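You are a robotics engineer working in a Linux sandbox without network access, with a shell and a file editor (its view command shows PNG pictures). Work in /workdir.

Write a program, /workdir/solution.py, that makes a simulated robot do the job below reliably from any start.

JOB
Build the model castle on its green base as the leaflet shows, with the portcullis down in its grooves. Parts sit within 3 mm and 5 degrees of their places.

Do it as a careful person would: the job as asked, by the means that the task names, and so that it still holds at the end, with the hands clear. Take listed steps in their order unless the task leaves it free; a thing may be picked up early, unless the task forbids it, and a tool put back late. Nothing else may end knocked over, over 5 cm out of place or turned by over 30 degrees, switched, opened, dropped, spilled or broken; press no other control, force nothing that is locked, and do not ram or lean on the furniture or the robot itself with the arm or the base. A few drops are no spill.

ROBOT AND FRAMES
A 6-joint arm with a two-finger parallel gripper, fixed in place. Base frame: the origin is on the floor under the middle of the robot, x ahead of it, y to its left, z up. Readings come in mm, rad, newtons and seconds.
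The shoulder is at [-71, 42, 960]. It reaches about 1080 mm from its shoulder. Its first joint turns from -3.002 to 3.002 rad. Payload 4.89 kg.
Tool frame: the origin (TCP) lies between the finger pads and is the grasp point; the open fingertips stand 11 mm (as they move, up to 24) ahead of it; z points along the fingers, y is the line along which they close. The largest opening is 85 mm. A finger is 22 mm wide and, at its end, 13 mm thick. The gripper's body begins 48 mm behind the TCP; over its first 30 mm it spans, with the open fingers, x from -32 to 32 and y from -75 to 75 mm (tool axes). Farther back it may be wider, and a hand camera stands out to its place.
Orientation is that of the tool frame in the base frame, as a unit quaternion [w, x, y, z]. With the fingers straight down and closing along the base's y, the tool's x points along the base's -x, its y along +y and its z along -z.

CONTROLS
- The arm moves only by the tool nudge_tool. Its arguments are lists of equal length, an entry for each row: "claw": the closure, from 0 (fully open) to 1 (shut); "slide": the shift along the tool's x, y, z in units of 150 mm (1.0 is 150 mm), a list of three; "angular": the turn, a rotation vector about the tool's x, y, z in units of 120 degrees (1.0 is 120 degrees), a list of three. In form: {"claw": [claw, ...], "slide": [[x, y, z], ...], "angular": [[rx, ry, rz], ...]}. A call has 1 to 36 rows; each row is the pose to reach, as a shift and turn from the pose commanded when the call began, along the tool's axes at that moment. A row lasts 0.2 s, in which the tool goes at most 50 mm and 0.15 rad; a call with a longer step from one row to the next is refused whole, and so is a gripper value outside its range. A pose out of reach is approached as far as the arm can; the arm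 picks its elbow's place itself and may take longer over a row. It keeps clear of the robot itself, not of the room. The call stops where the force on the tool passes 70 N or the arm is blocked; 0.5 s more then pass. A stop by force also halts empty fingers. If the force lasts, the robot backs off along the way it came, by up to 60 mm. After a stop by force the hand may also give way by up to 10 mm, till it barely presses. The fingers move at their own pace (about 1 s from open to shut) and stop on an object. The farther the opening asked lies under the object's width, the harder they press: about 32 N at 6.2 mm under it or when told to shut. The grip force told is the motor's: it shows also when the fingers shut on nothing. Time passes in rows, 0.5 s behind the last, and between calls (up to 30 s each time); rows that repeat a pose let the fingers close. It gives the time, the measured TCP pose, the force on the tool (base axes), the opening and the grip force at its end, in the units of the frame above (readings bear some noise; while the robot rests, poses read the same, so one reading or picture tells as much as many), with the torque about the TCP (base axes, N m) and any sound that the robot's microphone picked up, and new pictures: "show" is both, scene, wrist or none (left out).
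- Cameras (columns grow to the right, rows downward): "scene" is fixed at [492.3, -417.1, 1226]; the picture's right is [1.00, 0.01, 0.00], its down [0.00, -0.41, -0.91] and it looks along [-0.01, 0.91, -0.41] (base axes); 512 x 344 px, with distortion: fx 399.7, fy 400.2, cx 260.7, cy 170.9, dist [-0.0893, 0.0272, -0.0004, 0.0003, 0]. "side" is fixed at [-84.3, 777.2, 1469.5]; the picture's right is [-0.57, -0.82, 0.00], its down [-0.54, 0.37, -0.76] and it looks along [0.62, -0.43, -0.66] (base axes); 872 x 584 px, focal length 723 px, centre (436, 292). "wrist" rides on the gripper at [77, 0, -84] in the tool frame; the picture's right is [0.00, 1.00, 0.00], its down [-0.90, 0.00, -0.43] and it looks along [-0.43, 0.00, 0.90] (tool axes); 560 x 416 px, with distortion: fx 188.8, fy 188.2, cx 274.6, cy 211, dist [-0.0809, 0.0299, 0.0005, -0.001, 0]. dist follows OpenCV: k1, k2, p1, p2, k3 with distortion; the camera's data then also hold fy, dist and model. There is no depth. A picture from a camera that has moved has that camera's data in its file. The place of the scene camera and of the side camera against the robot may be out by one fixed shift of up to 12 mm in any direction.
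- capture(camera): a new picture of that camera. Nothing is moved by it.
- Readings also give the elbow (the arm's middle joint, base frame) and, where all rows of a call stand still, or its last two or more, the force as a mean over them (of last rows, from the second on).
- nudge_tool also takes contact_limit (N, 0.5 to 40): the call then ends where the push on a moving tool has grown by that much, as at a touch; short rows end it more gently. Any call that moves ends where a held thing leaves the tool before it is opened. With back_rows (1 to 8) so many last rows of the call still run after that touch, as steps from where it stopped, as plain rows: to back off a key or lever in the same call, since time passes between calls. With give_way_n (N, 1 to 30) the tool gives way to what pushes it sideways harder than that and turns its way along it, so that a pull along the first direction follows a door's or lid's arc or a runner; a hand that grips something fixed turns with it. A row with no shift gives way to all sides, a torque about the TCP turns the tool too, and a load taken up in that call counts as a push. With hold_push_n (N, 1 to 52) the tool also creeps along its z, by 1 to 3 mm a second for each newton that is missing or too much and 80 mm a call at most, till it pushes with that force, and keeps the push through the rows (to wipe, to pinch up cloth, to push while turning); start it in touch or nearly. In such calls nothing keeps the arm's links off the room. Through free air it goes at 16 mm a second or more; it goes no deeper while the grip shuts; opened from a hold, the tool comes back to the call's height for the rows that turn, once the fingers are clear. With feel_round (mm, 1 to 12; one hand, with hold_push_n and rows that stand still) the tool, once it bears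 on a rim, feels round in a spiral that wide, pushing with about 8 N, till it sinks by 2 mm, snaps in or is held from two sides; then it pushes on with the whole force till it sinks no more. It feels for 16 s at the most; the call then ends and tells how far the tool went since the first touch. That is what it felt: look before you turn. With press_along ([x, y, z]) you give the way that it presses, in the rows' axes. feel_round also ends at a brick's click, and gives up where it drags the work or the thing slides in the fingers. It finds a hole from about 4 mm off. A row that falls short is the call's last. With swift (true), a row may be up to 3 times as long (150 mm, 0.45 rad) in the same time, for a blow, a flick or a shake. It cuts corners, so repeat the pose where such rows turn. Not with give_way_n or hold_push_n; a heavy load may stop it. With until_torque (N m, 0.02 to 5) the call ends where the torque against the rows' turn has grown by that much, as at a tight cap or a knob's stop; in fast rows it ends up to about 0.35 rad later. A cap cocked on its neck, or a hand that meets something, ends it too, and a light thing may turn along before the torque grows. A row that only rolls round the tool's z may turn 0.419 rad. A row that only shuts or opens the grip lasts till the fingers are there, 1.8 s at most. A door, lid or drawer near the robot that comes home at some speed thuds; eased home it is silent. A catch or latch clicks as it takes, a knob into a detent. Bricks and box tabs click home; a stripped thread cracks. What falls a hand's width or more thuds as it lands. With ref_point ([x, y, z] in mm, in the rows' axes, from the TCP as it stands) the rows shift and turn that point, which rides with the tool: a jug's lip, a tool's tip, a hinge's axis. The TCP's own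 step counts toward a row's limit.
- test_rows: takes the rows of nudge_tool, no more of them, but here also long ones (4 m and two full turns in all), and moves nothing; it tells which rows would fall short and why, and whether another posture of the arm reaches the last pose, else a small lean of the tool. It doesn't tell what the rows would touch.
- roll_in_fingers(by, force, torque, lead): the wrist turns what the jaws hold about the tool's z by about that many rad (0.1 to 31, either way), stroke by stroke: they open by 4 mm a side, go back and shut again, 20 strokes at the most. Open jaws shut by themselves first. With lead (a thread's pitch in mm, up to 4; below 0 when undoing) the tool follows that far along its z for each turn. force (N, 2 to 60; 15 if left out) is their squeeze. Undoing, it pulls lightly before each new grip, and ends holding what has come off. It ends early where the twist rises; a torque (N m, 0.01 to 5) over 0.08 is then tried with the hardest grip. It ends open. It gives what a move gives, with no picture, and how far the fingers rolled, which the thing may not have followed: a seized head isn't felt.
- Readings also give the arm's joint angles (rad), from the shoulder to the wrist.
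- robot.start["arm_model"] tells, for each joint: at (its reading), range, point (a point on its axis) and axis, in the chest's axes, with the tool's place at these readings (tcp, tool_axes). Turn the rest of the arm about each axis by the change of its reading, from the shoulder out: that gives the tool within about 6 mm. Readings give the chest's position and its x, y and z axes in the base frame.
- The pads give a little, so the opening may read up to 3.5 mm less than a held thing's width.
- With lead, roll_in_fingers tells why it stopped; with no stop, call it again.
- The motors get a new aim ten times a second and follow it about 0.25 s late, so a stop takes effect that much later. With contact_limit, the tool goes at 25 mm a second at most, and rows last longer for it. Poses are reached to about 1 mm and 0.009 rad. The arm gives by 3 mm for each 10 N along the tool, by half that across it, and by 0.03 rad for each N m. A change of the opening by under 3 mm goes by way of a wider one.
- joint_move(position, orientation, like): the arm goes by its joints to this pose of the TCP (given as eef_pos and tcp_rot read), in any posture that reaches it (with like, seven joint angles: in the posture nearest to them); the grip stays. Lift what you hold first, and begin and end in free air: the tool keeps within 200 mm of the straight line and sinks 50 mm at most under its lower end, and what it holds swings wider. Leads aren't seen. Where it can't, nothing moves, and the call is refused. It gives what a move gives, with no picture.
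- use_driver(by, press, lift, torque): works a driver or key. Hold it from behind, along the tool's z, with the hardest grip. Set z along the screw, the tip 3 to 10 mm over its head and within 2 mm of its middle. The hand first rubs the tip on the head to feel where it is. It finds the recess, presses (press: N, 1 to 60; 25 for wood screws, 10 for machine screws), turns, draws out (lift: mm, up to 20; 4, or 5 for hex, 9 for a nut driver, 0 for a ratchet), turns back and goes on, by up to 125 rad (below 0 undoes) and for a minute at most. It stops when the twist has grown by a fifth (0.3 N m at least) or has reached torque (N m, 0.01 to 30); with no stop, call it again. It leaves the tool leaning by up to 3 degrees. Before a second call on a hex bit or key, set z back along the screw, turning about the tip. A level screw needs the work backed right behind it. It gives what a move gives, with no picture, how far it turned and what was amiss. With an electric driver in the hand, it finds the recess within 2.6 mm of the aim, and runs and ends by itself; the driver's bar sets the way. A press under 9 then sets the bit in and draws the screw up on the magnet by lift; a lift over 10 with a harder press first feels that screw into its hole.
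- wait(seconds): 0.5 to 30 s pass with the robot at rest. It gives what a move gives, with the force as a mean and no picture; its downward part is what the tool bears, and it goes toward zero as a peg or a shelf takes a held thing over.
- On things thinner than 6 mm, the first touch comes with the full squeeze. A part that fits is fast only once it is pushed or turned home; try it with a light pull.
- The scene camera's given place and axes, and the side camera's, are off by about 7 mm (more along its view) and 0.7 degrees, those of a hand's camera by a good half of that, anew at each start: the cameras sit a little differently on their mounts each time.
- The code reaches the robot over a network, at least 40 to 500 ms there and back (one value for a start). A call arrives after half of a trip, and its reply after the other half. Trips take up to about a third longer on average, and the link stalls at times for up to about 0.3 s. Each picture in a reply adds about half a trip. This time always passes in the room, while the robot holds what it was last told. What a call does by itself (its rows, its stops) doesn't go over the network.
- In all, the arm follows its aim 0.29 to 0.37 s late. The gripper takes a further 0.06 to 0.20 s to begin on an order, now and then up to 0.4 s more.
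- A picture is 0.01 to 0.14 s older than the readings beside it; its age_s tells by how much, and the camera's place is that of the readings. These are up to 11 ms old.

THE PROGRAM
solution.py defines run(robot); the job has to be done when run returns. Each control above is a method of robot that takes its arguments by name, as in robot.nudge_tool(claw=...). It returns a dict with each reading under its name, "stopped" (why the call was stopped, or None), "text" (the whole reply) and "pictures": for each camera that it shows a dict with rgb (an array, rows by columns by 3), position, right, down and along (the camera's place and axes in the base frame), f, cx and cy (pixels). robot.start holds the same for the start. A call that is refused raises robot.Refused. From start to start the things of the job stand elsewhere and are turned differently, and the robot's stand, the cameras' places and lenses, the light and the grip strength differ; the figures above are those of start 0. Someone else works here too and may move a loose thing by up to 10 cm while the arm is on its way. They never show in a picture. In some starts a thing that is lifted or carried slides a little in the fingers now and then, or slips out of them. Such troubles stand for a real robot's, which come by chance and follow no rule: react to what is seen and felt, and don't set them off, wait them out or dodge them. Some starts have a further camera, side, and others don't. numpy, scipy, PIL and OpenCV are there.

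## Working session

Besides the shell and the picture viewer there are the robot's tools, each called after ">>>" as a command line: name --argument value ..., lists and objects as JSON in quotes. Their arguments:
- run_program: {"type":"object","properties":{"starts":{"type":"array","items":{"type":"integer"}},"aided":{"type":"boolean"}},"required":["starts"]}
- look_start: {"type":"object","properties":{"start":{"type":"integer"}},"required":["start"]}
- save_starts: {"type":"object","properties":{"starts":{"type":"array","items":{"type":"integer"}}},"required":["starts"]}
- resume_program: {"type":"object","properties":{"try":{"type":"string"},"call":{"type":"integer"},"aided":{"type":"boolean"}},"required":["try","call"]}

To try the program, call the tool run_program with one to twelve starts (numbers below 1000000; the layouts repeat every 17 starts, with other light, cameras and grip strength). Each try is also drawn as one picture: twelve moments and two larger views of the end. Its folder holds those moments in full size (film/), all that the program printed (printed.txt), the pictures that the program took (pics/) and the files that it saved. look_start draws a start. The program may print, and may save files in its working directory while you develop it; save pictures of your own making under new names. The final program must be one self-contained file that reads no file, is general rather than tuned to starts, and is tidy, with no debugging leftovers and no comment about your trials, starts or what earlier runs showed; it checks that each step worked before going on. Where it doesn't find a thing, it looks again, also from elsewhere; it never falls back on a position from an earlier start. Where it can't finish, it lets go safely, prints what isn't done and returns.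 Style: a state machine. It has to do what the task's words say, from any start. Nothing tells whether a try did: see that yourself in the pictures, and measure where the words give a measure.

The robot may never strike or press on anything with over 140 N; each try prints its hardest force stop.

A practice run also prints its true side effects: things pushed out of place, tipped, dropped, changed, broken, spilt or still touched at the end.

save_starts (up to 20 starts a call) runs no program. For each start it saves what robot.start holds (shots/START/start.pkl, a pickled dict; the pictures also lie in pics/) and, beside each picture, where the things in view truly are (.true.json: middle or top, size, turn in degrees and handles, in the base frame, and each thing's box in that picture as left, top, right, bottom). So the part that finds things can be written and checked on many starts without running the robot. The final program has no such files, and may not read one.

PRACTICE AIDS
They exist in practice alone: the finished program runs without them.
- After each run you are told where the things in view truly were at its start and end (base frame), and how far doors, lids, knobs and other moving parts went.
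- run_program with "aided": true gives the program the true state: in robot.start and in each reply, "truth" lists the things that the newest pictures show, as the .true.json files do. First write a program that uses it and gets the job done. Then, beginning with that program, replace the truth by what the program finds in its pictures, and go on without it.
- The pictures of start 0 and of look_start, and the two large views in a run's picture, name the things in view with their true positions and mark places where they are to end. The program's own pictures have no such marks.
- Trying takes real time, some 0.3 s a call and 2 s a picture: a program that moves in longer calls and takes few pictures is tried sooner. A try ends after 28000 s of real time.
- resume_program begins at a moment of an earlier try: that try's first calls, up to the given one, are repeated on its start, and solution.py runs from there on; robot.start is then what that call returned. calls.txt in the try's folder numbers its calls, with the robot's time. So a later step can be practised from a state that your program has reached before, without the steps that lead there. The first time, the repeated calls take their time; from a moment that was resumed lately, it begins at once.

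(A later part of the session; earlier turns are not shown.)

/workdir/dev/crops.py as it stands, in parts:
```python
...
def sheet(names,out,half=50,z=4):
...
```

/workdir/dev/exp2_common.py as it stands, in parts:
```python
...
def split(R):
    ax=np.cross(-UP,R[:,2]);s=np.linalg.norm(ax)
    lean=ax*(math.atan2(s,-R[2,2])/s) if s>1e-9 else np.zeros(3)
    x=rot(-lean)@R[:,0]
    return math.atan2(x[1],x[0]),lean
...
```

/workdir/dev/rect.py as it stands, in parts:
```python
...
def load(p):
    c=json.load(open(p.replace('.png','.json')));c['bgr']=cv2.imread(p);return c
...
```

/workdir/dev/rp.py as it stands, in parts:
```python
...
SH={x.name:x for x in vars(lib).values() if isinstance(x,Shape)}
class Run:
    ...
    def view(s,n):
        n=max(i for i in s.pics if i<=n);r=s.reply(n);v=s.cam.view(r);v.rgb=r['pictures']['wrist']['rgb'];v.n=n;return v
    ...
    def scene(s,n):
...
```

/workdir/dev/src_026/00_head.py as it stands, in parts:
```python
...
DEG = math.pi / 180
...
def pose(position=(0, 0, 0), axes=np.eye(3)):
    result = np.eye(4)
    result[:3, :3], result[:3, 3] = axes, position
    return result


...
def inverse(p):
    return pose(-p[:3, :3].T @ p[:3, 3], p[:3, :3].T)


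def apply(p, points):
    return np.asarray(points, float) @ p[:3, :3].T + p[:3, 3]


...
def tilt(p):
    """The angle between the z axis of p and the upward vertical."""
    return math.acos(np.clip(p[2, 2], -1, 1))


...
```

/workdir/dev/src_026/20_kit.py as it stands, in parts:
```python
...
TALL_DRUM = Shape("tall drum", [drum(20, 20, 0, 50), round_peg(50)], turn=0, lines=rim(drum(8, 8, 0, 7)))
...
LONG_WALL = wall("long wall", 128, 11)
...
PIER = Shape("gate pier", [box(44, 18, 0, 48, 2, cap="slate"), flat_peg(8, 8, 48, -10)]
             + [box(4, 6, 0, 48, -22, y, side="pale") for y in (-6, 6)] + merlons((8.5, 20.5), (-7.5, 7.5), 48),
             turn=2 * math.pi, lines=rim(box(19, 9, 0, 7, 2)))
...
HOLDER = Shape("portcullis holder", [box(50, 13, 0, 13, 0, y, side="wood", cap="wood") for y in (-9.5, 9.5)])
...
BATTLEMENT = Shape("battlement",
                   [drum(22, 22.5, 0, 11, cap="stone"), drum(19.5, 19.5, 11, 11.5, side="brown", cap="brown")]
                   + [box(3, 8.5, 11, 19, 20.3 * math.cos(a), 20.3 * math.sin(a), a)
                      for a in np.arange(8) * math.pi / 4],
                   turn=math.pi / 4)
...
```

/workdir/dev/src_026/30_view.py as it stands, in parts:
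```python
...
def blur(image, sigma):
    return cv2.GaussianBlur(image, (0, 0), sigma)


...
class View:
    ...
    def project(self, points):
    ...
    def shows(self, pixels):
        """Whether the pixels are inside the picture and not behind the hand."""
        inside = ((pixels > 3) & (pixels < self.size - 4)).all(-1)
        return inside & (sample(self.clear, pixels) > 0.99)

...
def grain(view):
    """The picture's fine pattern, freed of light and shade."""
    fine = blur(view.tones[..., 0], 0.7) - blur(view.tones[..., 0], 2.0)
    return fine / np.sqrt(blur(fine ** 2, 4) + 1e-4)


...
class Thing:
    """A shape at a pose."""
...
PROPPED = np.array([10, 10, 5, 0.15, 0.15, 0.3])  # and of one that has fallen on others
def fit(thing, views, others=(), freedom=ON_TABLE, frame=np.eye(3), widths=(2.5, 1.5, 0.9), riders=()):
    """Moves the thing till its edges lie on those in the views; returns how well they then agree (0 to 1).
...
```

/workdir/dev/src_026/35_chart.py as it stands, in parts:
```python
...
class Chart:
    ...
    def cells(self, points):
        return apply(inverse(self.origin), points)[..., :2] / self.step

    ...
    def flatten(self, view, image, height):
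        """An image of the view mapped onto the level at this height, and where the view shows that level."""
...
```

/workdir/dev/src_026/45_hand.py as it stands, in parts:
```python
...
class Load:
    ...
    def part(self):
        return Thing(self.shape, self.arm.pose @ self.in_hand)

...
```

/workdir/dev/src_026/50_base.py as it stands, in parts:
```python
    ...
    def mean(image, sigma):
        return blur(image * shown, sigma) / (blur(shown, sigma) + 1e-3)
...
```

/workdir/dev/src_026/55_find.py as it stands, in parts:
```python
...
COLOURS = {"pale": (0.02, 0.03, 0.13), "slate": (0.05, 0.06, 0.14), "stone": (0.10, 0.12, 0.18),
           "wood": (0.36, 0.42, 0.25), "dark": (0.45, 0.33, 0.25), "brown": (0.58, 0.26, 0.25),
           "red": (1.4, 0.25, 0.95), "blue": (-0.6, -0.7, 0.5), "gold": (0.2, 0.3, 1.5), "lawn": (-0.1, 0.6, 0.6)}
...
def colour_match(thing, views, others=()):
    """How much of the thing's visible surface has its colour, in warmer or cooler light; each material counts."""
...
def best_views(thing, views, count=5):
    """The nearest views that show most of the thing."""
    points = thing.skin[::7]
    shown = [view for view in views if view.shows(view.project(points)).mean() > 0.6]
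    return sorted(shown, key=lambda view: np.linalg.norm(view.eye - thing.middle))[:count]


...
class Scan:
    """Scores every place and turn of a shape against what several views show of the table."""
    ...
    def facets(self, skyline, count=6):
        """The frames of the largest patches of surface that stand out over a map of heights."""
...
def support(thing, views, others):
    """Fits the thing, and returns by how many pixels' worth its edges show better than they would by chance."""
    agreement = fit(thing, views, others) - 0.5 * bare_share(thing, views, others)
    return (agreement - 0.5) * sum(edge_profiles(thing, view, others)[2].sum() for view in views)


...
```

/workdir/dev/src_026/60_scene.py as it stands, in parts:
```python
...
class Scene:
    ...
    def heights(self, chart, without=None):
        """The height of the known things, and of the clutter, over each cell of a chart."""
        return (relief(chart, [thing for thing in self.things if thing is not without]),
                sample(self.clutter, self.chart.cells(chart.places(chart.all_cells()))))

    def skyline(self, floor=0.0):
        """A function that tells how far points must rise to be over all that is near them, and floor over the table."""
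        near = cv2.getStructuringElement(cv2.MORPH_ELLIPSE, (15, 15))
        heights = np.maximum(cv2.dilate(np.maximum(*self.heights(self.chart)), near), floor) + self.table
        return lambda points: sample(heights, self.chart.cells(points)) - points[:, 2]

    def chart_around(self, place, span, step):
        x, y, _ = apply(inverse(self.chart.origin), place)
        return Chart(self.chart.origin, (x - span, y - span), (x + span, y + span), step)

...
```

View /workdir/v/end0.png

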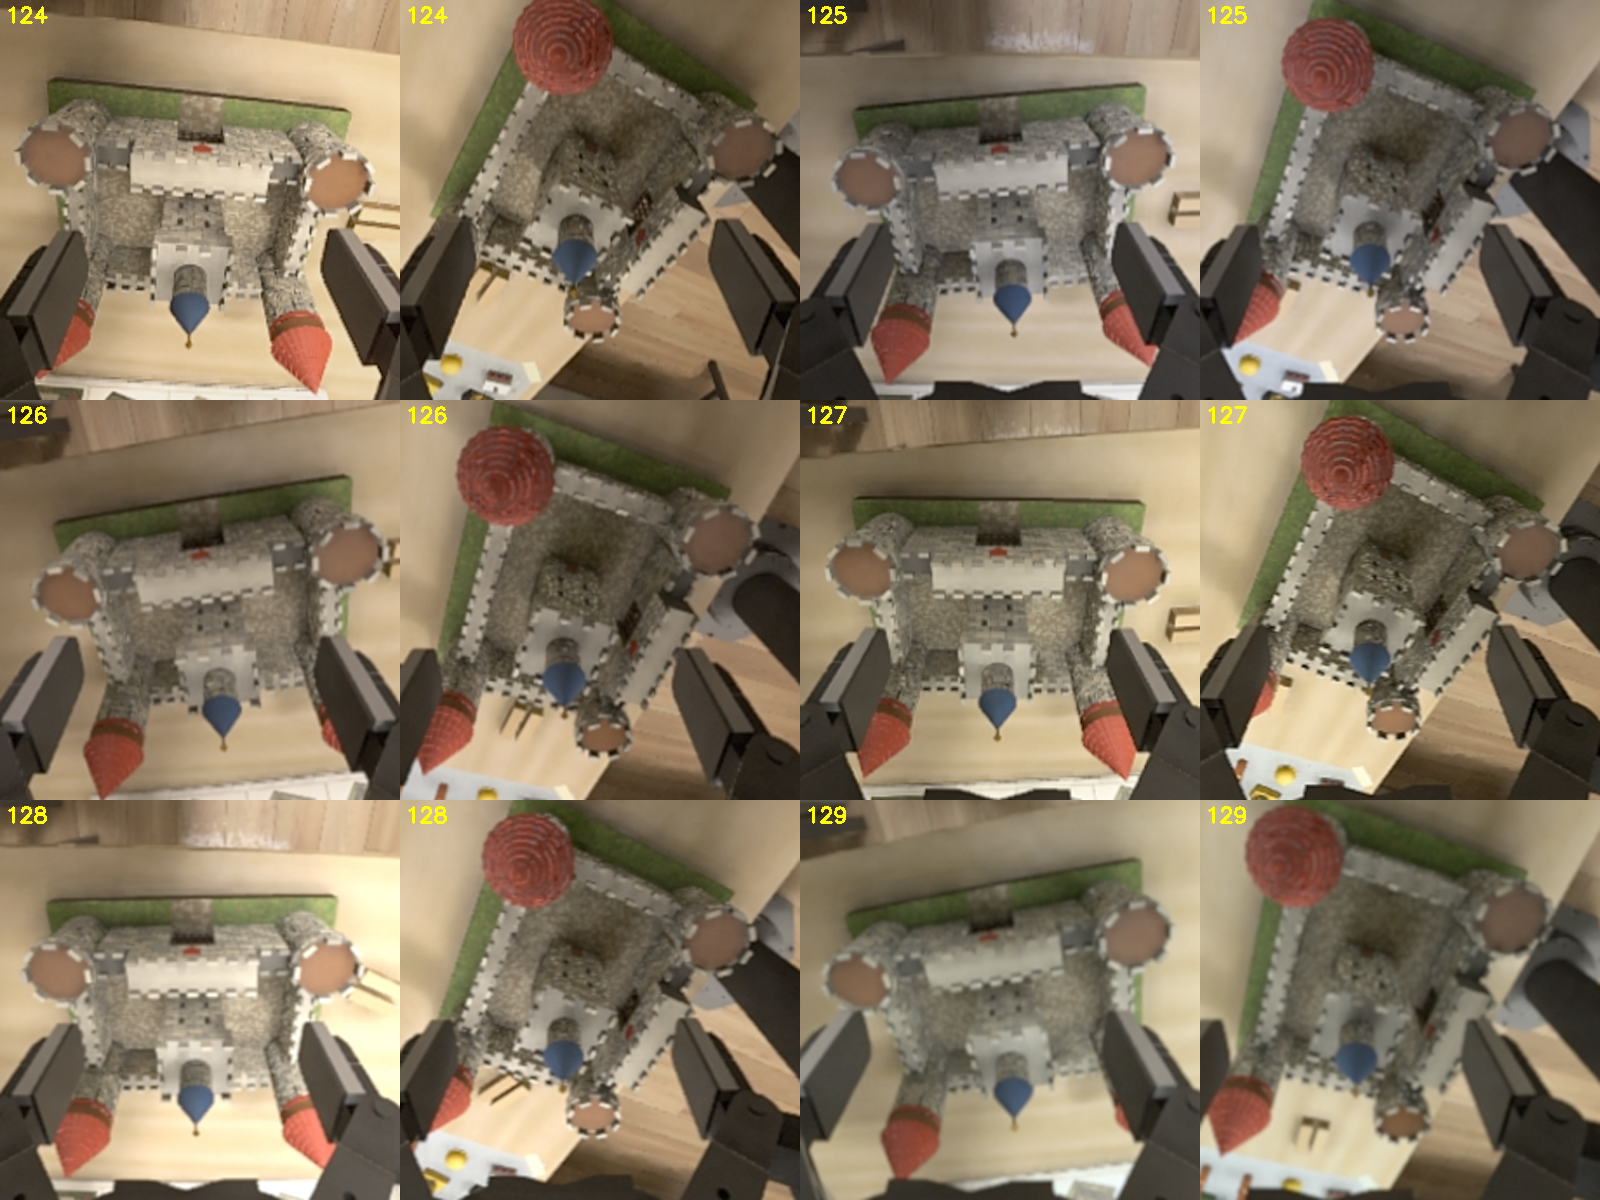

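View /workdir/v/end1.png

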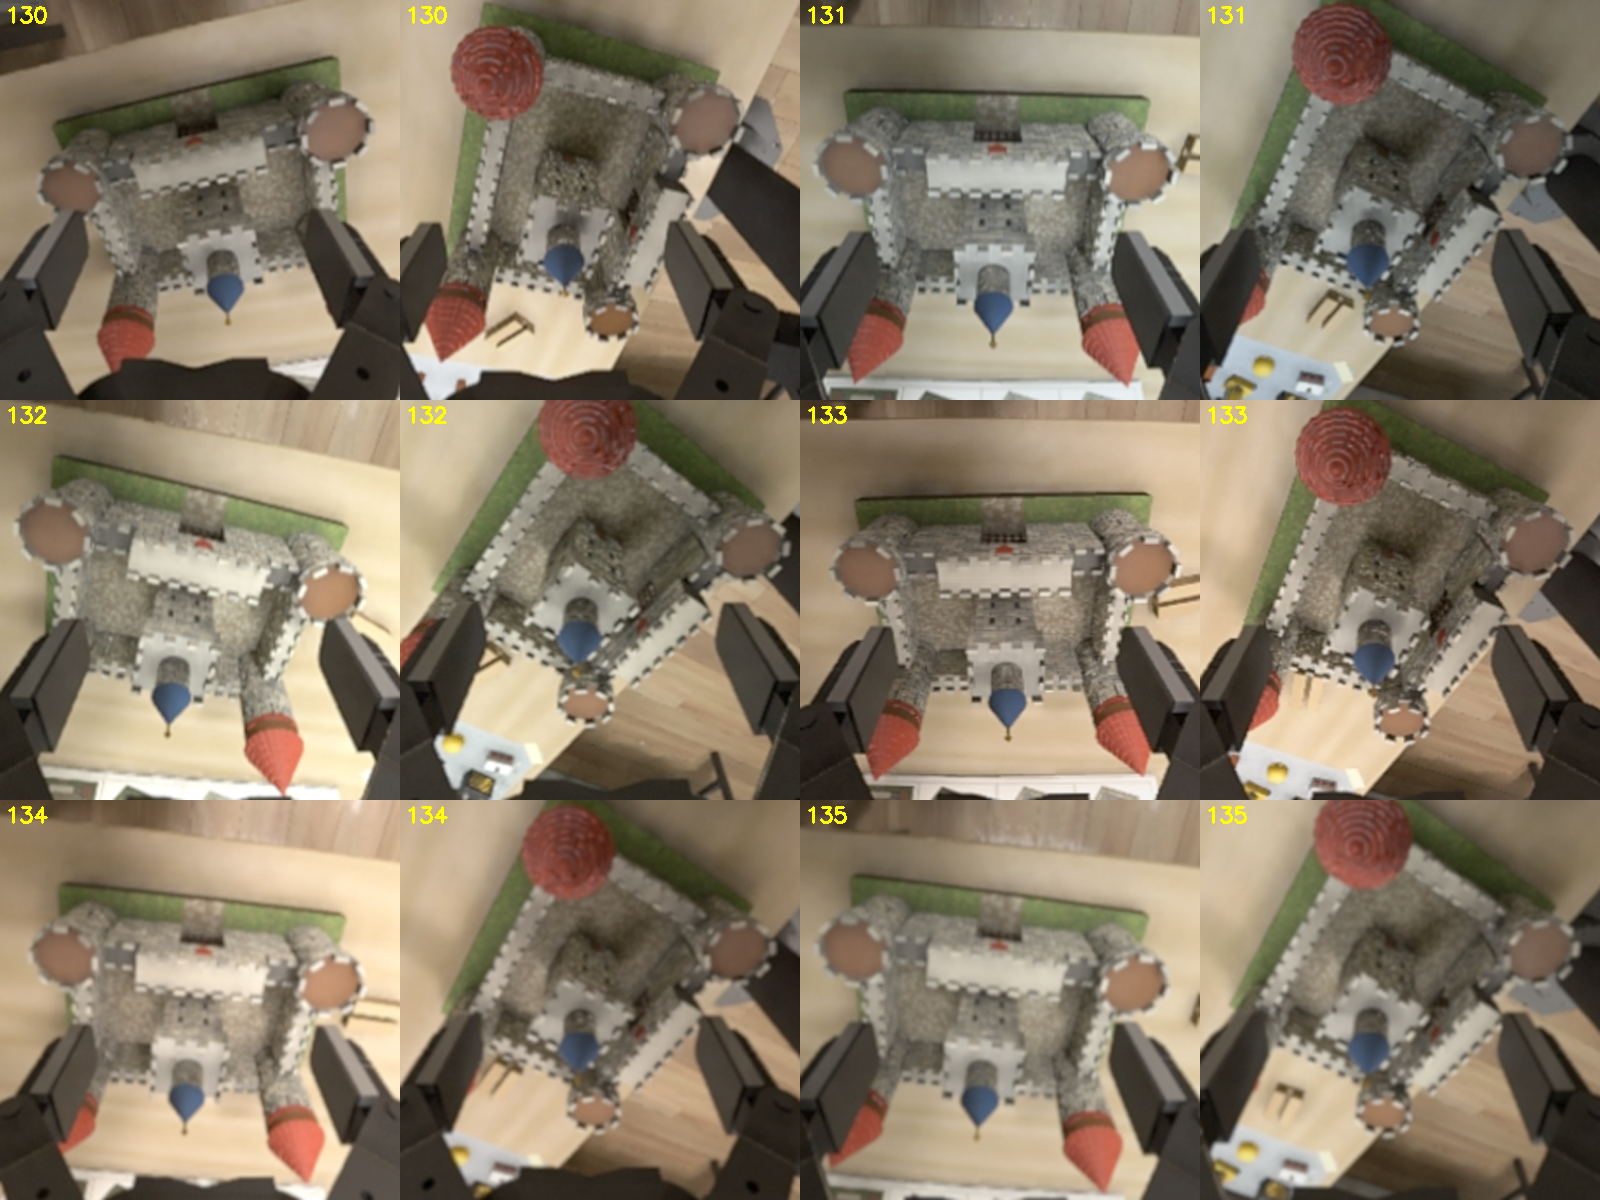

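```bash
cd /workdir/dev; cat > t74.py <<'E'
from rp import *
CASES=[('025_start217',272,'long',LONG_WALL),('025_start218',476,'pier',PIER),('025_start223',381,'pier',PIER),('025_start216',443,'battlement',BATTLEMENT)]
def setup(name,n):
    R=Run(name); i=[k for k,x in enumerate(R.snaps) if x['n']==n and x['state']=='SEARCH'][0]; x=R.snaps[i]; end=R.snaps[i+1]['n']
    R.snap=lambda n:x
    S=R.scene(n); V=[R.view(k) for k in R.pics if n<k<=end]; S.holder=next((t for t in S.fixed if t.shape is HOLDER),None)
    for sl in S.slots:
        if sl.part and sl.part.pose[1,3]<-1500: sl.part=None
    if len(V)<8:
        mid=np.mean([v.tool[:3,3] for v in V],0); mid[2]=S.table; chart=S.chart_around(mid,220,2)
    else: chart=S.chart
    tr=[c[2]['truth'] for c in R.calls[:end+1] if c[2].get('truth')][-1]
    return R,S,V,Scan(chart,V),tr
if __name__=='__main__':
  ims=[]
  for name,n,nm,shape in CASES:
    R,S,V,scan,tr=setup(name,n); B=inverse(S.base.pose)
    T=[t for t in tr if nm in t['name'] and t.get('tilt',0)>5]
    print(name,n,len(V),[(apply(B,t['centre']).round(),t['tilt'],t['yaw'],t['size']) for t in T])
    sky=np.maximum(*S.heights(scan.chart))
    for f in scan.facets(sky): print('   facet',apply(B,f[:3,3]).round(),round(tilt(f)/DEG))
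    h,a=scan.surface; c=scan.chart.cells(np.array(T[0]['centre']))
    for im in (h/100,a,sky/100):
        ims.append(cv2.applyColorMap(cv2.resize(np.uint8(255*np.clip(cv2.getRectSubPix(np.float32(im),(90,90),tuple(map(float,c))),0,1)),(300,300),interpolation=cv2.INTER_NEAREST),cv2.COLORMAP_JET))
    p=np.array(T[0]['centre']); W=sorted([v for v in V if v.shows(v.project(p[None]))[0]],key=lambda v:np.linalg.norm(v.eye-p))
    for v in W[:2]: ims.append(cv2.resize(cv2.getRectSubPix(v.rgb[...,::-1].copy(),(140,140),tuple(map(float,v.project(p)))),(300,300),interpolation=cv2.INTER_CUBIC))
  sheet(ims,5)
E
time python3 t74.py
```

```text
025_start217 272 5 [(array([-74., 144.,  30.]), 10, -150.0, [128.0, 14.0, 42.0])]
   facet [-71. 134.  31.] 68
   facet [-142.  254.   13.] 42
   facet [-124.  -20.   13.] 13
   facet [118. 128.  11.] 9
   facet [-28. 170.  14.] 60
   facet [-164.  232.   21.] 48
025_start218 476 5 [(array([59., 10., 46.]), 117, -82.0, [48.0, 18.0, 55.0])]
   facet [55. 14. 56.] 40
   facet [122. 266.  30.] 83
   facet [ 264. -139.   13.] 37
   facet [287. -73.  14.] 34
   facet [-51. -90.  24.] 2
   facet [-34. 211.  37.] 74
025_start223 381 5 [(array([131.,  47.,  33.]), 48, 50.0, [48.0, 18.0, 55.0])]
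   facet [  46. -128.   70.] 84
   facet [136.   5.  14.] 22
   facet [117.  29.  47.] 7
   facet [208.  43.  11.] 7
   facet [118.  47.  61.] 22
   facet [ 238. -139.   64.] 66
025_start216 443 5 [(array([-124.,  -10.,   22.]), 49, -2.0, [45.0, 45.0, 19.0])]
   facet [  88. -111.   42.] 61
   facet [-56. 209.  51.] 64
   facet [  7. 106.  54.] 73
   facet [-112.  -12.   38.] 18
   facet [-115.  151.   11.] 5
   facet [-138.   -7.   12.] 28
real	0m5.101s
user	0m5.280s
sys	0m0.507s
```

View /workdir/v/a.png

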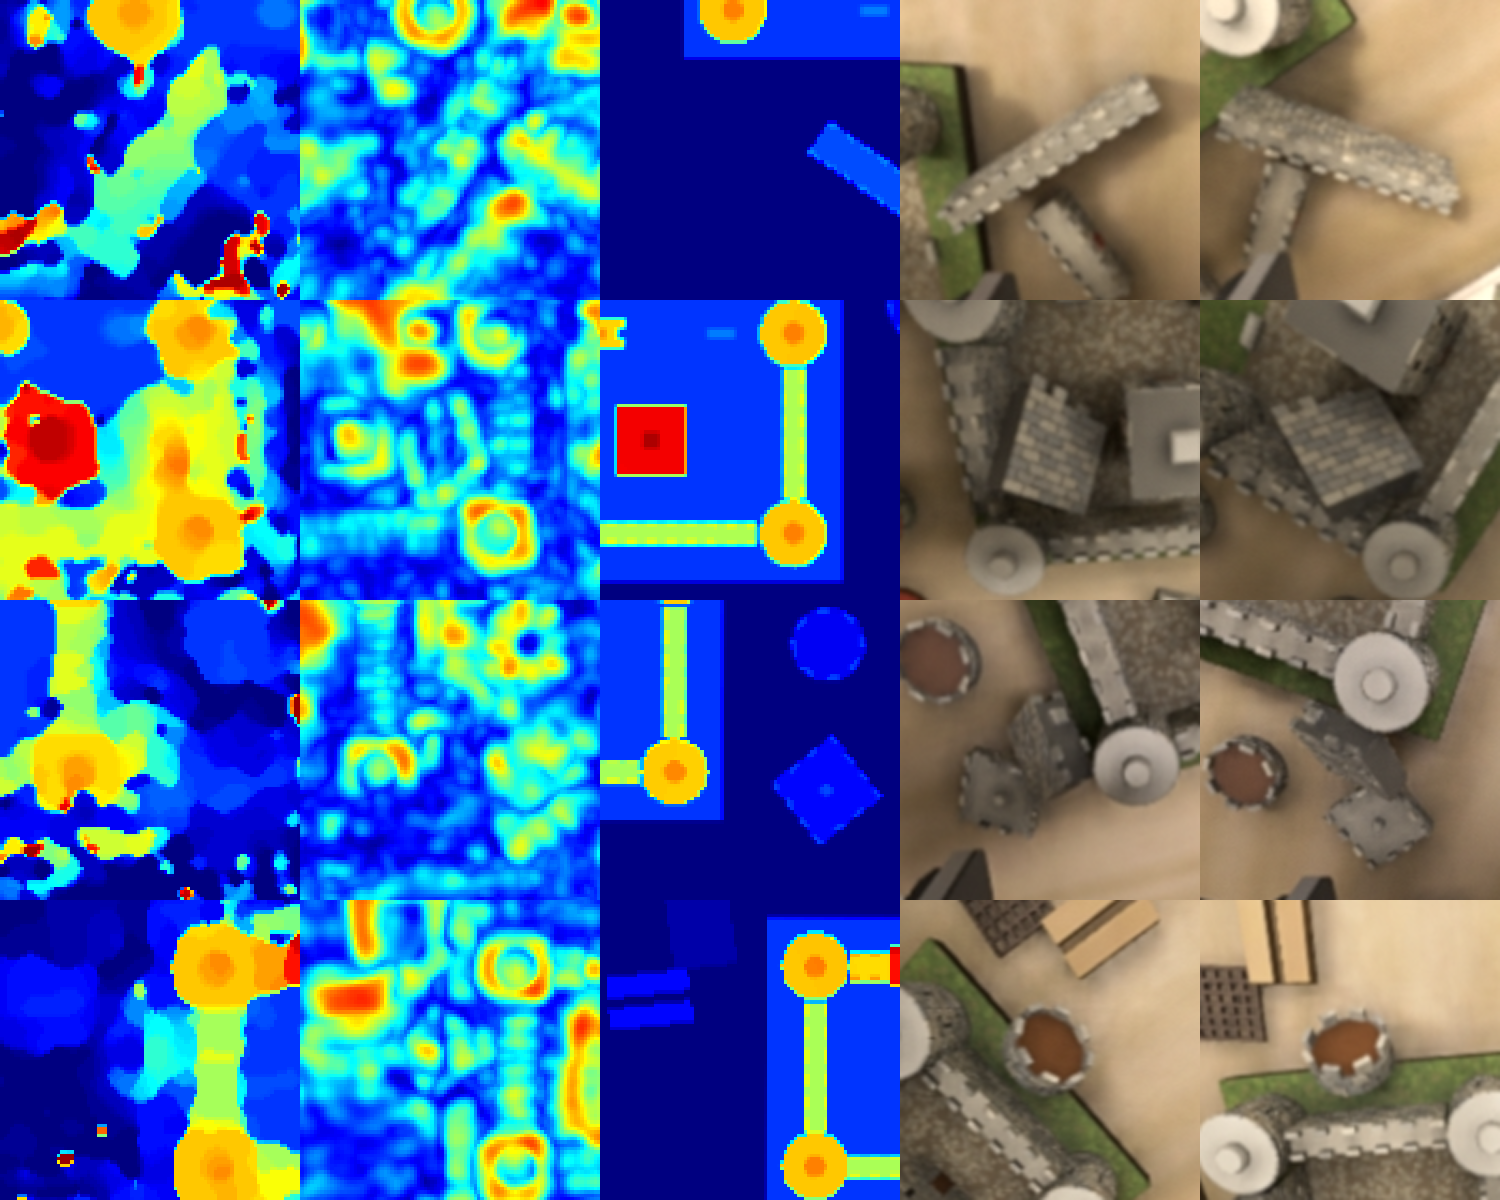

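```bash
cd /workdir/dev; cat > t75.py <<'E'
from rp import *
import re
out=[]
for d in sorted(glob.glob('/workdir/runs/02[345]_start*')):
    name=d.split('/')[-1]; calls,snaps=pickle.load(open(d+'/calls.pkl','rb')); seen=[]
    for i,x in enumerate(snaps[:-1]):
        if x['state']!='SEARCH': continue
        end=snaps[i+1]['n']; tr=[c[2]['truth'] for c in calls[x['n']:end+1] if c[2].get('truth')]
        npic=sum('wrist' in c[2]['pictures'] for c in calls[x['n']+1:end+1])
        if not tr or npic>8: continue
        T={}
        for t in sum(tr,[]): T[t['name'],tuple(np.round(np.array(t['centre'])/5))]=t
        for t in T.values():
            a=t.get('tilt',0); c=apply(inverse(x['base']),t['centre'])
            odd=min(abs(a-k) for k in (0,90,180,122))>6
            if odd and not any(np.linalg.norm(c-s)<6 for s in seen):
                seen.append(c); found=[round(float(np.linalg.norm(Thing(SH[n],p).middle-t['centre'])),1) for n,p in snaps[i+1]['loose'] if n.split()[-1] in t['name']]
                print(name,x['n'],t['name'],c.round(),a,'found',min(found,default=None)); out.append((name,x['n'],t))
    txt=open(d+'/out.txt').read()
pickle.dump(out,open('propped_cases.pkl','wb'))
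E
python3 t75.py; grep -h "STRESS lying" /workdir/runs/02[35]_start*/out.txt | sort | uniq | grep -v "tall drum\|short drum\|cone\|wall\|pier\|battlement" | head -60
```

```text
023_start211 173 long castle wall [ -4. 152.  21.] 81 found 13.7
025_start216 443 round battlement [-124.  -10.   22.] 49 found 396.3
025_start217 272 long castle wall [-74. 144.  30.] 10 found 223.1
025_start217 481 gate pier [212.  61.  35.] 59 found 1.2
025_start218 476 short castle wall [90.  0. 40.] 12 found None
025_start218 476 gate pier [90. 31. 93.] 30 found None
025_start218 737 gate pier [59. 11. 46.] 115 found None
025_start219 114 tall tower drum [-79.  61.  50.] 12 found 12.5
025_start223 381 gate pier [131.  47.  33.] 48 found None
  STRESS lying keep [0. 1. 0.] [-127.  116.   21.]
  STRESS lying lintel [0.3 0.3 0.9] [  2. 104.  27.]
  STRESS lying portcullis [ 0.  1. -0.] [-159.    6.   15.]
  STRESS lying portcullis [ 0.  1. -0.] [-159.    7.   14.]
  STRESS lying portcullis [ 0.  1. -0.] [-159.    7.   15.]
  STRESS lying portcullis [ 0.  1. -0.] [-160.    6.   15.]
  STRESS lying portcullis [ 0.  1. -0.] [-160.    7.   15.]
  STRESS lying portcullis [-0.5  0.9 -0.1] [-194.  204.   21.]
  STRESS lying portcullis [-0.5  0.9 -0.1] [-195.  203.   21.]
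  STRESS lying portcullis [-0.5  0.9 -0.1] [-195.  204.   21.]
  STRESS lying portcullis [-0.8  0.6  0.2] [-366.  320.   61.]
  STRESS lying portcullis [-0.8  0.6  0.2] [-367.  320.   61.]
  STRESS lying portcullis [-0.8  0.6  0.2] [-368.  319.   61.]
  STRESS lying portcullis [-0.9  0.4 -0.2] [127.  39.  36.]
  STRESS lying portcullis [-1.  0.  0.] [  28. -187.   19.]
  STRESS lying portcullis [0. 1. 0.] [-143.  -39.    2.]
  STRESS lying portcullis [0. 1. 0.] [-144.  -41.    2.]
  STRESS lying portcullis [0. 1. 0.] [-153.  -83.    2.]
  STRESS lying portcullis [0. 1. 0.] [-154.  -83.    2.]
  STRESS lying turret [0. 1. 0.] [-253.  180.   11.]
  STRESS lying turret [0. 1. 0.] [-253.  181.   11.]
  STRESS lying turret [0. 1. 0.] [-254.  180.   11.]
  STRESS lying turret [0. 1. 0.] [-254.  181.   11.]
  STRESS lying turret [0. 1. 0.] [-36. 273.  11.]
  STRESS lying turret [0. 1. 0.] [-36. 275.  11.]
  STRESS lying turret [0. 1. 0.] [-55. 170.  11.]
  STRESS lying turret [0. 1. 0.] [-56. 140.  11.]
  STRESS lying turret [0. 1. 0.] [150.  60.  11.]
  STRESS lying turret [0. 1. 0.] [172. 110.  11.]
```

```bash
cd /workdir/dev; grep -n "lying lintel" /workdir/runs/02[35]_start*/out.txt; cat > t76.py <<'E'
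from t74 import *
CASES=[('025_start217',272,'long',LONG_WALL),('025_start218',476,'pier',PIER),('025_start223',381,'pier',PIER),('025_start216',443,'battlement',BATTLEMENT),
 ('025_start217',481,'pier',PIER),('023_start211',173,'long',LONG_WALL),('025_start219',114,'tall',TALL_DRUM)]
def volume(chart,views,sigma=1.5):
    heights, grains, ag = np.arange(0, 110, 2, np.float32), [grain(view) for view in views], []
    for height in heights:
        maps = [chart.flatten(view, image, height) for view, image in zip(views, grains)]
        count, total, power = (sum(image ** k * shown for image, shown in maps) for k in range(3))
        ag.append(blur(total ** 2 - power, sigma) / blur(np.maximum(count - 1, 1) * power + 1, sigma))
    return np.array(ag)
def search(scan,shape,skyline,vol,N=30000,K=400,steps=60,seed=0,base=0.05):
    chart=scan.chart; rng=np.random.default_rng(seed)
    H=np.arange(len(vol))[:,None,None]*2.0
    known=np.maximum(cv2.dilate(skyline,np.ones((5,5))),2)
    best=vol.max(0)
    merit=np.where(H>known+3,vol-0.5*np.array([blur(best,1)])-base,0)
    merit=np.where(H<skyline-3,-0.3,merit); merit[0]=-0.3
    step=max(1,len(shape.skin)//160)
    pts,nrm=(shape.skin-shape.middle)[::step],shape.skin_normal[::step]
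    lim=np.array(vol.shape[::-1])-1
    def score(turns,places):
        M=turns.as_matrix()
        p=np.einsum('nij,mj->nmi',M,pts)+places[:,None]
        c=np.clip(np.round(p/2),0,lim).astype(int)
        val=merit[c[...,2],c[...,1],c[...,0]]; up=np.clip(M[:,2]@nrm.T+0.3,0,1)
        inside=p[...,2]<skyline[c[...,1],c[...,0]]-3
        return (np.where(inside,-0.3,val*up)).mean(1)
    w=np.maximum(merit,0).ravel()**3; idx=rng.choice(len(w),N,p=w/w.sum())
    z,y,x=np.unravel_index(idx,merit.shape); turns=Rotation.random(N,rng=rng)
    a=turns.apply(pts[rng.integers(len(pts),size=N)]); 
    places=np.c_[x,y,z]*2.0-a*np.sign(a[:,2:])
    s=score(turns,places); top=np.argsort(-s)[:K]; turns,places,s=turns[top],places[top],s[top]
    for sp in np.geomspace(5,1,steps):
        t2=Rotation.from_rotvec(rng.normal(0,sp/shape.reach*1.3,(K,3)))*turns; p2=places+rng.normal(0,sp*.7,(K,3))
        s2=score(t2,p2); b=s2>s
        turns=Rotation.from_quat(np.where(b[:,None],t2.as_quat(),turns.as_quat())); places[b]=p2[b]; s[b]=s2[b]
    o=np.argsort(-s)
    return [(Thing(shape,chart.origin@pose(places[i],turns[i].as_matrix())@pose(-shape.middle)),s[i]) for i in o]
if __name__=='__main__':
  for name,n,nm,shape in CASES:
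    R,S,V,scan,tr=setup(name,n); B=inverse(S.base.pose)
    T=[t for t in tr if nm in t['name'] and t.get('tilt',0)>5][0]
    print('==',name,n,apply(B,T['centre']).round(),T['tilt'])
    t0=time.time(); vol=volume(scan.chart,V); sky=np.maximum(*S.heights(scan.chart)); t1=time.time()
    res=search(scan,shape,sky,vol); t2=time.time(); known=S.things; rows=[]
    for k,(t,s) in enumerate(res[:40]):
        d0=np.linalg.norm(t.middle-T['centre']); a0=tilt(t.pose)/DEG; views=best_views(t,V)
        ag=fit(t,views,known,PROPPED,widths=(3.5,2.5,1.5,0.9)); su=support(Thing(shape,t.pose),views,known)
        rows.append((round(su),round(ag,2),k,round(s,3),round(d0),round(a0),round(np.linalg.norm(t.middle-T['centre']),1),round(tilt(t.pose)/DEG),round(colour_match(t,views,known),2)))
    print('  first',[r[3:6] for r in rows[:8]])
    for r in sorted(rows,reverse=True)[:5]: print('  ',*r)
    print('  times',round(t1-t0,1),round(t2-t1,1),round(time.time()-t2,1),flush=True)
E
time python3 t76.py 2>&1 | sed 's/np.float[0-9]*//g'
```

```text
/workdir/runs/025_start217/out.txt:386:  STRESS lying lintel [0.3 0.3 0.9] [  2. 104.  27.]
== 025_start217 272 [-74. 144.  30.] 10
  first [((0.0), 117, 141), ((-0.005), 17, 94), ((-0.005), 126, 88), ((-0.009), 27, 104), ((-0.014), 79, 17), ((-0.014), 154, 122), ((-0.014), 133, 134), ((-0.014), 102, 84)]
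   453 0.69 34 -0.022 9 21 1.2 11 0.87
   -72 0.55 24 -0.019 30 162 25.4 170 0.6
   -95 0.46 29 -0.02 295 81 304.7 65 0.35
   -103 0.53 33 -0.022 20 160 16.4 161 0.39
   -135 0.45 14 -0.017 259 85 255.2 92 0.61
  times 0.6 2.6 14.4
== 025_start218 476 [59. 10. 46.] 117
  first [((0.044), 307, 85), ((0.038), 293, 92), ((0.022), 288, 87), ((-0.0), 6, 66), ((-0.002), 3, 116), ((-0.002), 7, 122), ((-0.007), 106, 93), ((-0.008), 198, 121)]
   354 0.73 37 -0.015 16 114 5.2 121 0.91
   354 0.73 5 -0.002 7 122 5.2 121 0.91
   353 0.73 26 -0.014 3 108 5.2 121 0.91
   327 0.72 3 -0.0 6 66 6.6 65 0.93
   321 0.67 4 -0.002 3 116 5.0 120 0.95
  times 0.8 4.0 8.3
== 025_start223 381 [131.  47.  33.] 48
  first [((-0.016), 265, 162), ((-0.016), 267, 158), ((-0.017), 216, 34), ((-0.017), 279, 3), ((-0.017), 267, 101), ((-0.018), 226, 155), ((-0.018), 244, 110), ((-0.018), 261, 160)]
   13 0.58 19 -0.02 228 108 236.5 117 0.52
   -23 0.51 14 -0.019 255 158 238.1 141 0.59
   -34 0.62 32 -0.021 278 89 295.5 84 0.6
   -46 0.45 24 -0.02 213 90 196.0 96 0.45
   -76 0.46 3 -0.017 279 3 279.7 9 0.78
  times 0.6 3.1 3.3
== 025_start216 443 [-124.  -10.   22.] 49
  first [((0.044), 261, 177), ((0.039), 254, 178), ((0.032), 258, 5), ((0.032), 263, 0), ((0.031), 261, 1), ((0.031), 263, 6), ((0.03), 211, 0), ((0.029), 256, 4)]
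   2 0.58 37 0.018 254 64 254.1 62 0.31
   -31 0.47 19 0.024 287 55 279.5 69 0.35
   -44 0.47 24 0.023 271 67 265.1 81 0.19
   -47 0.47 15 0.025 273 63 265.0 80 0.22
   -65 0.46 21 0.024 275 58 265.6 80 0.27
  times 0.6 3.1 11.3
== 025_start217 481 [212.  61.  35.] 59
  first [((0.017), 251, 74), ((0.017), 255, 115), ((0.014), 285, 95), ((0.012), 251, 66), ((0.012), 249, 67), ((0.012), 249, 91), ((0.011), 252, 61), ((0.011), 249, 68)]
   45 0.46 3 0.012 251 66 255.9 50 0.34
   38 0.45 6 0.011 252 61 258.0 48 0.42
   36 0.47 27 0.005 249 68 257.6 44 0.34
   17 0.46 38 -0.0 254 129 259.1 110 0.52
   17 0.44 19 0.006 255 58 257.6 74 0.51
  times 0.8 4.1 3.9
== 023_start211 173 [ -4. 152.  21.] 81
  first [((0.049), 6, 78), ((0.047), 13, 77), ((0.047), 4, 97), ((0.047), 12, 87), ((0.044), 22, 99), ((0.044), 18, 83), ((0.043), 22, 94), ((0.041), 23, 77)]
   791 0.82 12 0.035 7 79 1.1 78 0.85
   791 0.82 0 0.049 6 78 1.1 77 0.84
   790 0.82 1 0.047 13 77 1.1 77 0.83
   781 0.81 3 0.047 12 87 1.0 78 0.89
   717 0.8 19 0.031 16 88 0.6 83 0.93
  times 0.6 2.7 20.3
Traceback (most recent call last):
  File "/workdir/dev/t76.py", line 42, in <module>
    T=[t for t in tr if nm in t['name'] and t.get('tilt',0)>5][0]
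      ~~~~~~~~~~~~~~~~~~~~~~~~~~~~~~~~~~~~~~~~~~~~~~~~~~~~~~~~^^^
IndexError: list index out of range
real	1m28.226s
user	1m25.679s
sys	0m4.272s
```

```bash
cd /workdir/dev; cat > t77.py <<'E'
from t74 import *
from t76 import volume
CASES=[('025_start217',272,'long',LONG_WALL),('025_start218',476,'pier',PIER),('025_start223',381,'pier',PIER),('025_start216',443,'battlement',BATTLEMENT),
 ('025_start217',481,'pier',PIER),('023_start211',173,'long',LONG_WALL)]
def coloured(view,shape):
    ch=blur(view.tones[...,1:],0.8); out=0
    for m in set(shape.skin_material):
        r,g,t=COLOURS[m]
        for w in (-0.1,0,0.05): out=np.maximum(out,np.clip(3*(1.15-np.hypot(ch[...,0]-r-w,ch[...,1]-g-w)/t),0,1))
    return np.float32(out)
def colvol(chart,views,shape):
    ims=[1-coloured(v,shape) for v in views]; out=[]
    for h in np.arange(0,110,2):
        maps=[chart.flatten(v,i,h) for v,i in zip(views,ims)]
        out.append((sum(i*s for i,s in maps)+0.5)/(sum(s for _,s in maps)+0.5))
    return np.array(out)
if __name__=='__main__':
  ims=[]
  for name,n,nm,shape in CASES:
    R,S,V,scan,tr=setup(name,n); B=inverse(S.base.pose); chart=scan.chart
    T=[t for t in tr if nm in t['name'] and t.get('tilt',0)>5][0]
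    vol=volume(chart,V); sky=np.maximum(*S.heights(chart)); cv=colvol(chart,V,shape)
    H=np.arange(len(vol))[:,None,None]*2.0; known=np.maximum(cv2.dilate(sky,np.ones((5,5))),2)
    c=chart.cells(np.array(T['centre']))
    a=np.where(H>known+3,vol,0).max(0); b=np.where(H>known+3,vol-cv,0).max(0); d=np.where(H>known+3,cv<0.35,0).sum(0)/30
    for im in (a,b*2,d,sky/100):
        im=cv2.applyColorMap(cv2.resize(np.uint8(255*np.clip(im,0,1)),(255,255),interpolation=cv2.INTER_NEAREST),cv2.COLORMAP_JET)
        cv2.circle(im,tuple(int(k*255/chart.size[0]) for k in c),25,(255,255,255),1); ims.append(im)
    p=np.array(T['centre']); v=sorted([v for v in V if v.shows(v.project(p[None]))[0]],key=lambda v:np.linalg.norm(v.eye-p))[0]
    for im in (v.rgb[...,::-1].copy(),cv2.cvtColor(np.uint8(255*coloured(v,shape)),cv2.COLOR_GRAY2BGR)): ims.append(cv2.getRectSubPix(im,(255,255),tuple(map(float,v.project(p)))))
  sheet(ims,6)
E
time python3 t77.py
```

```text
real	0m10.260s
user	0m10.829s
sys	0m1.337s
```

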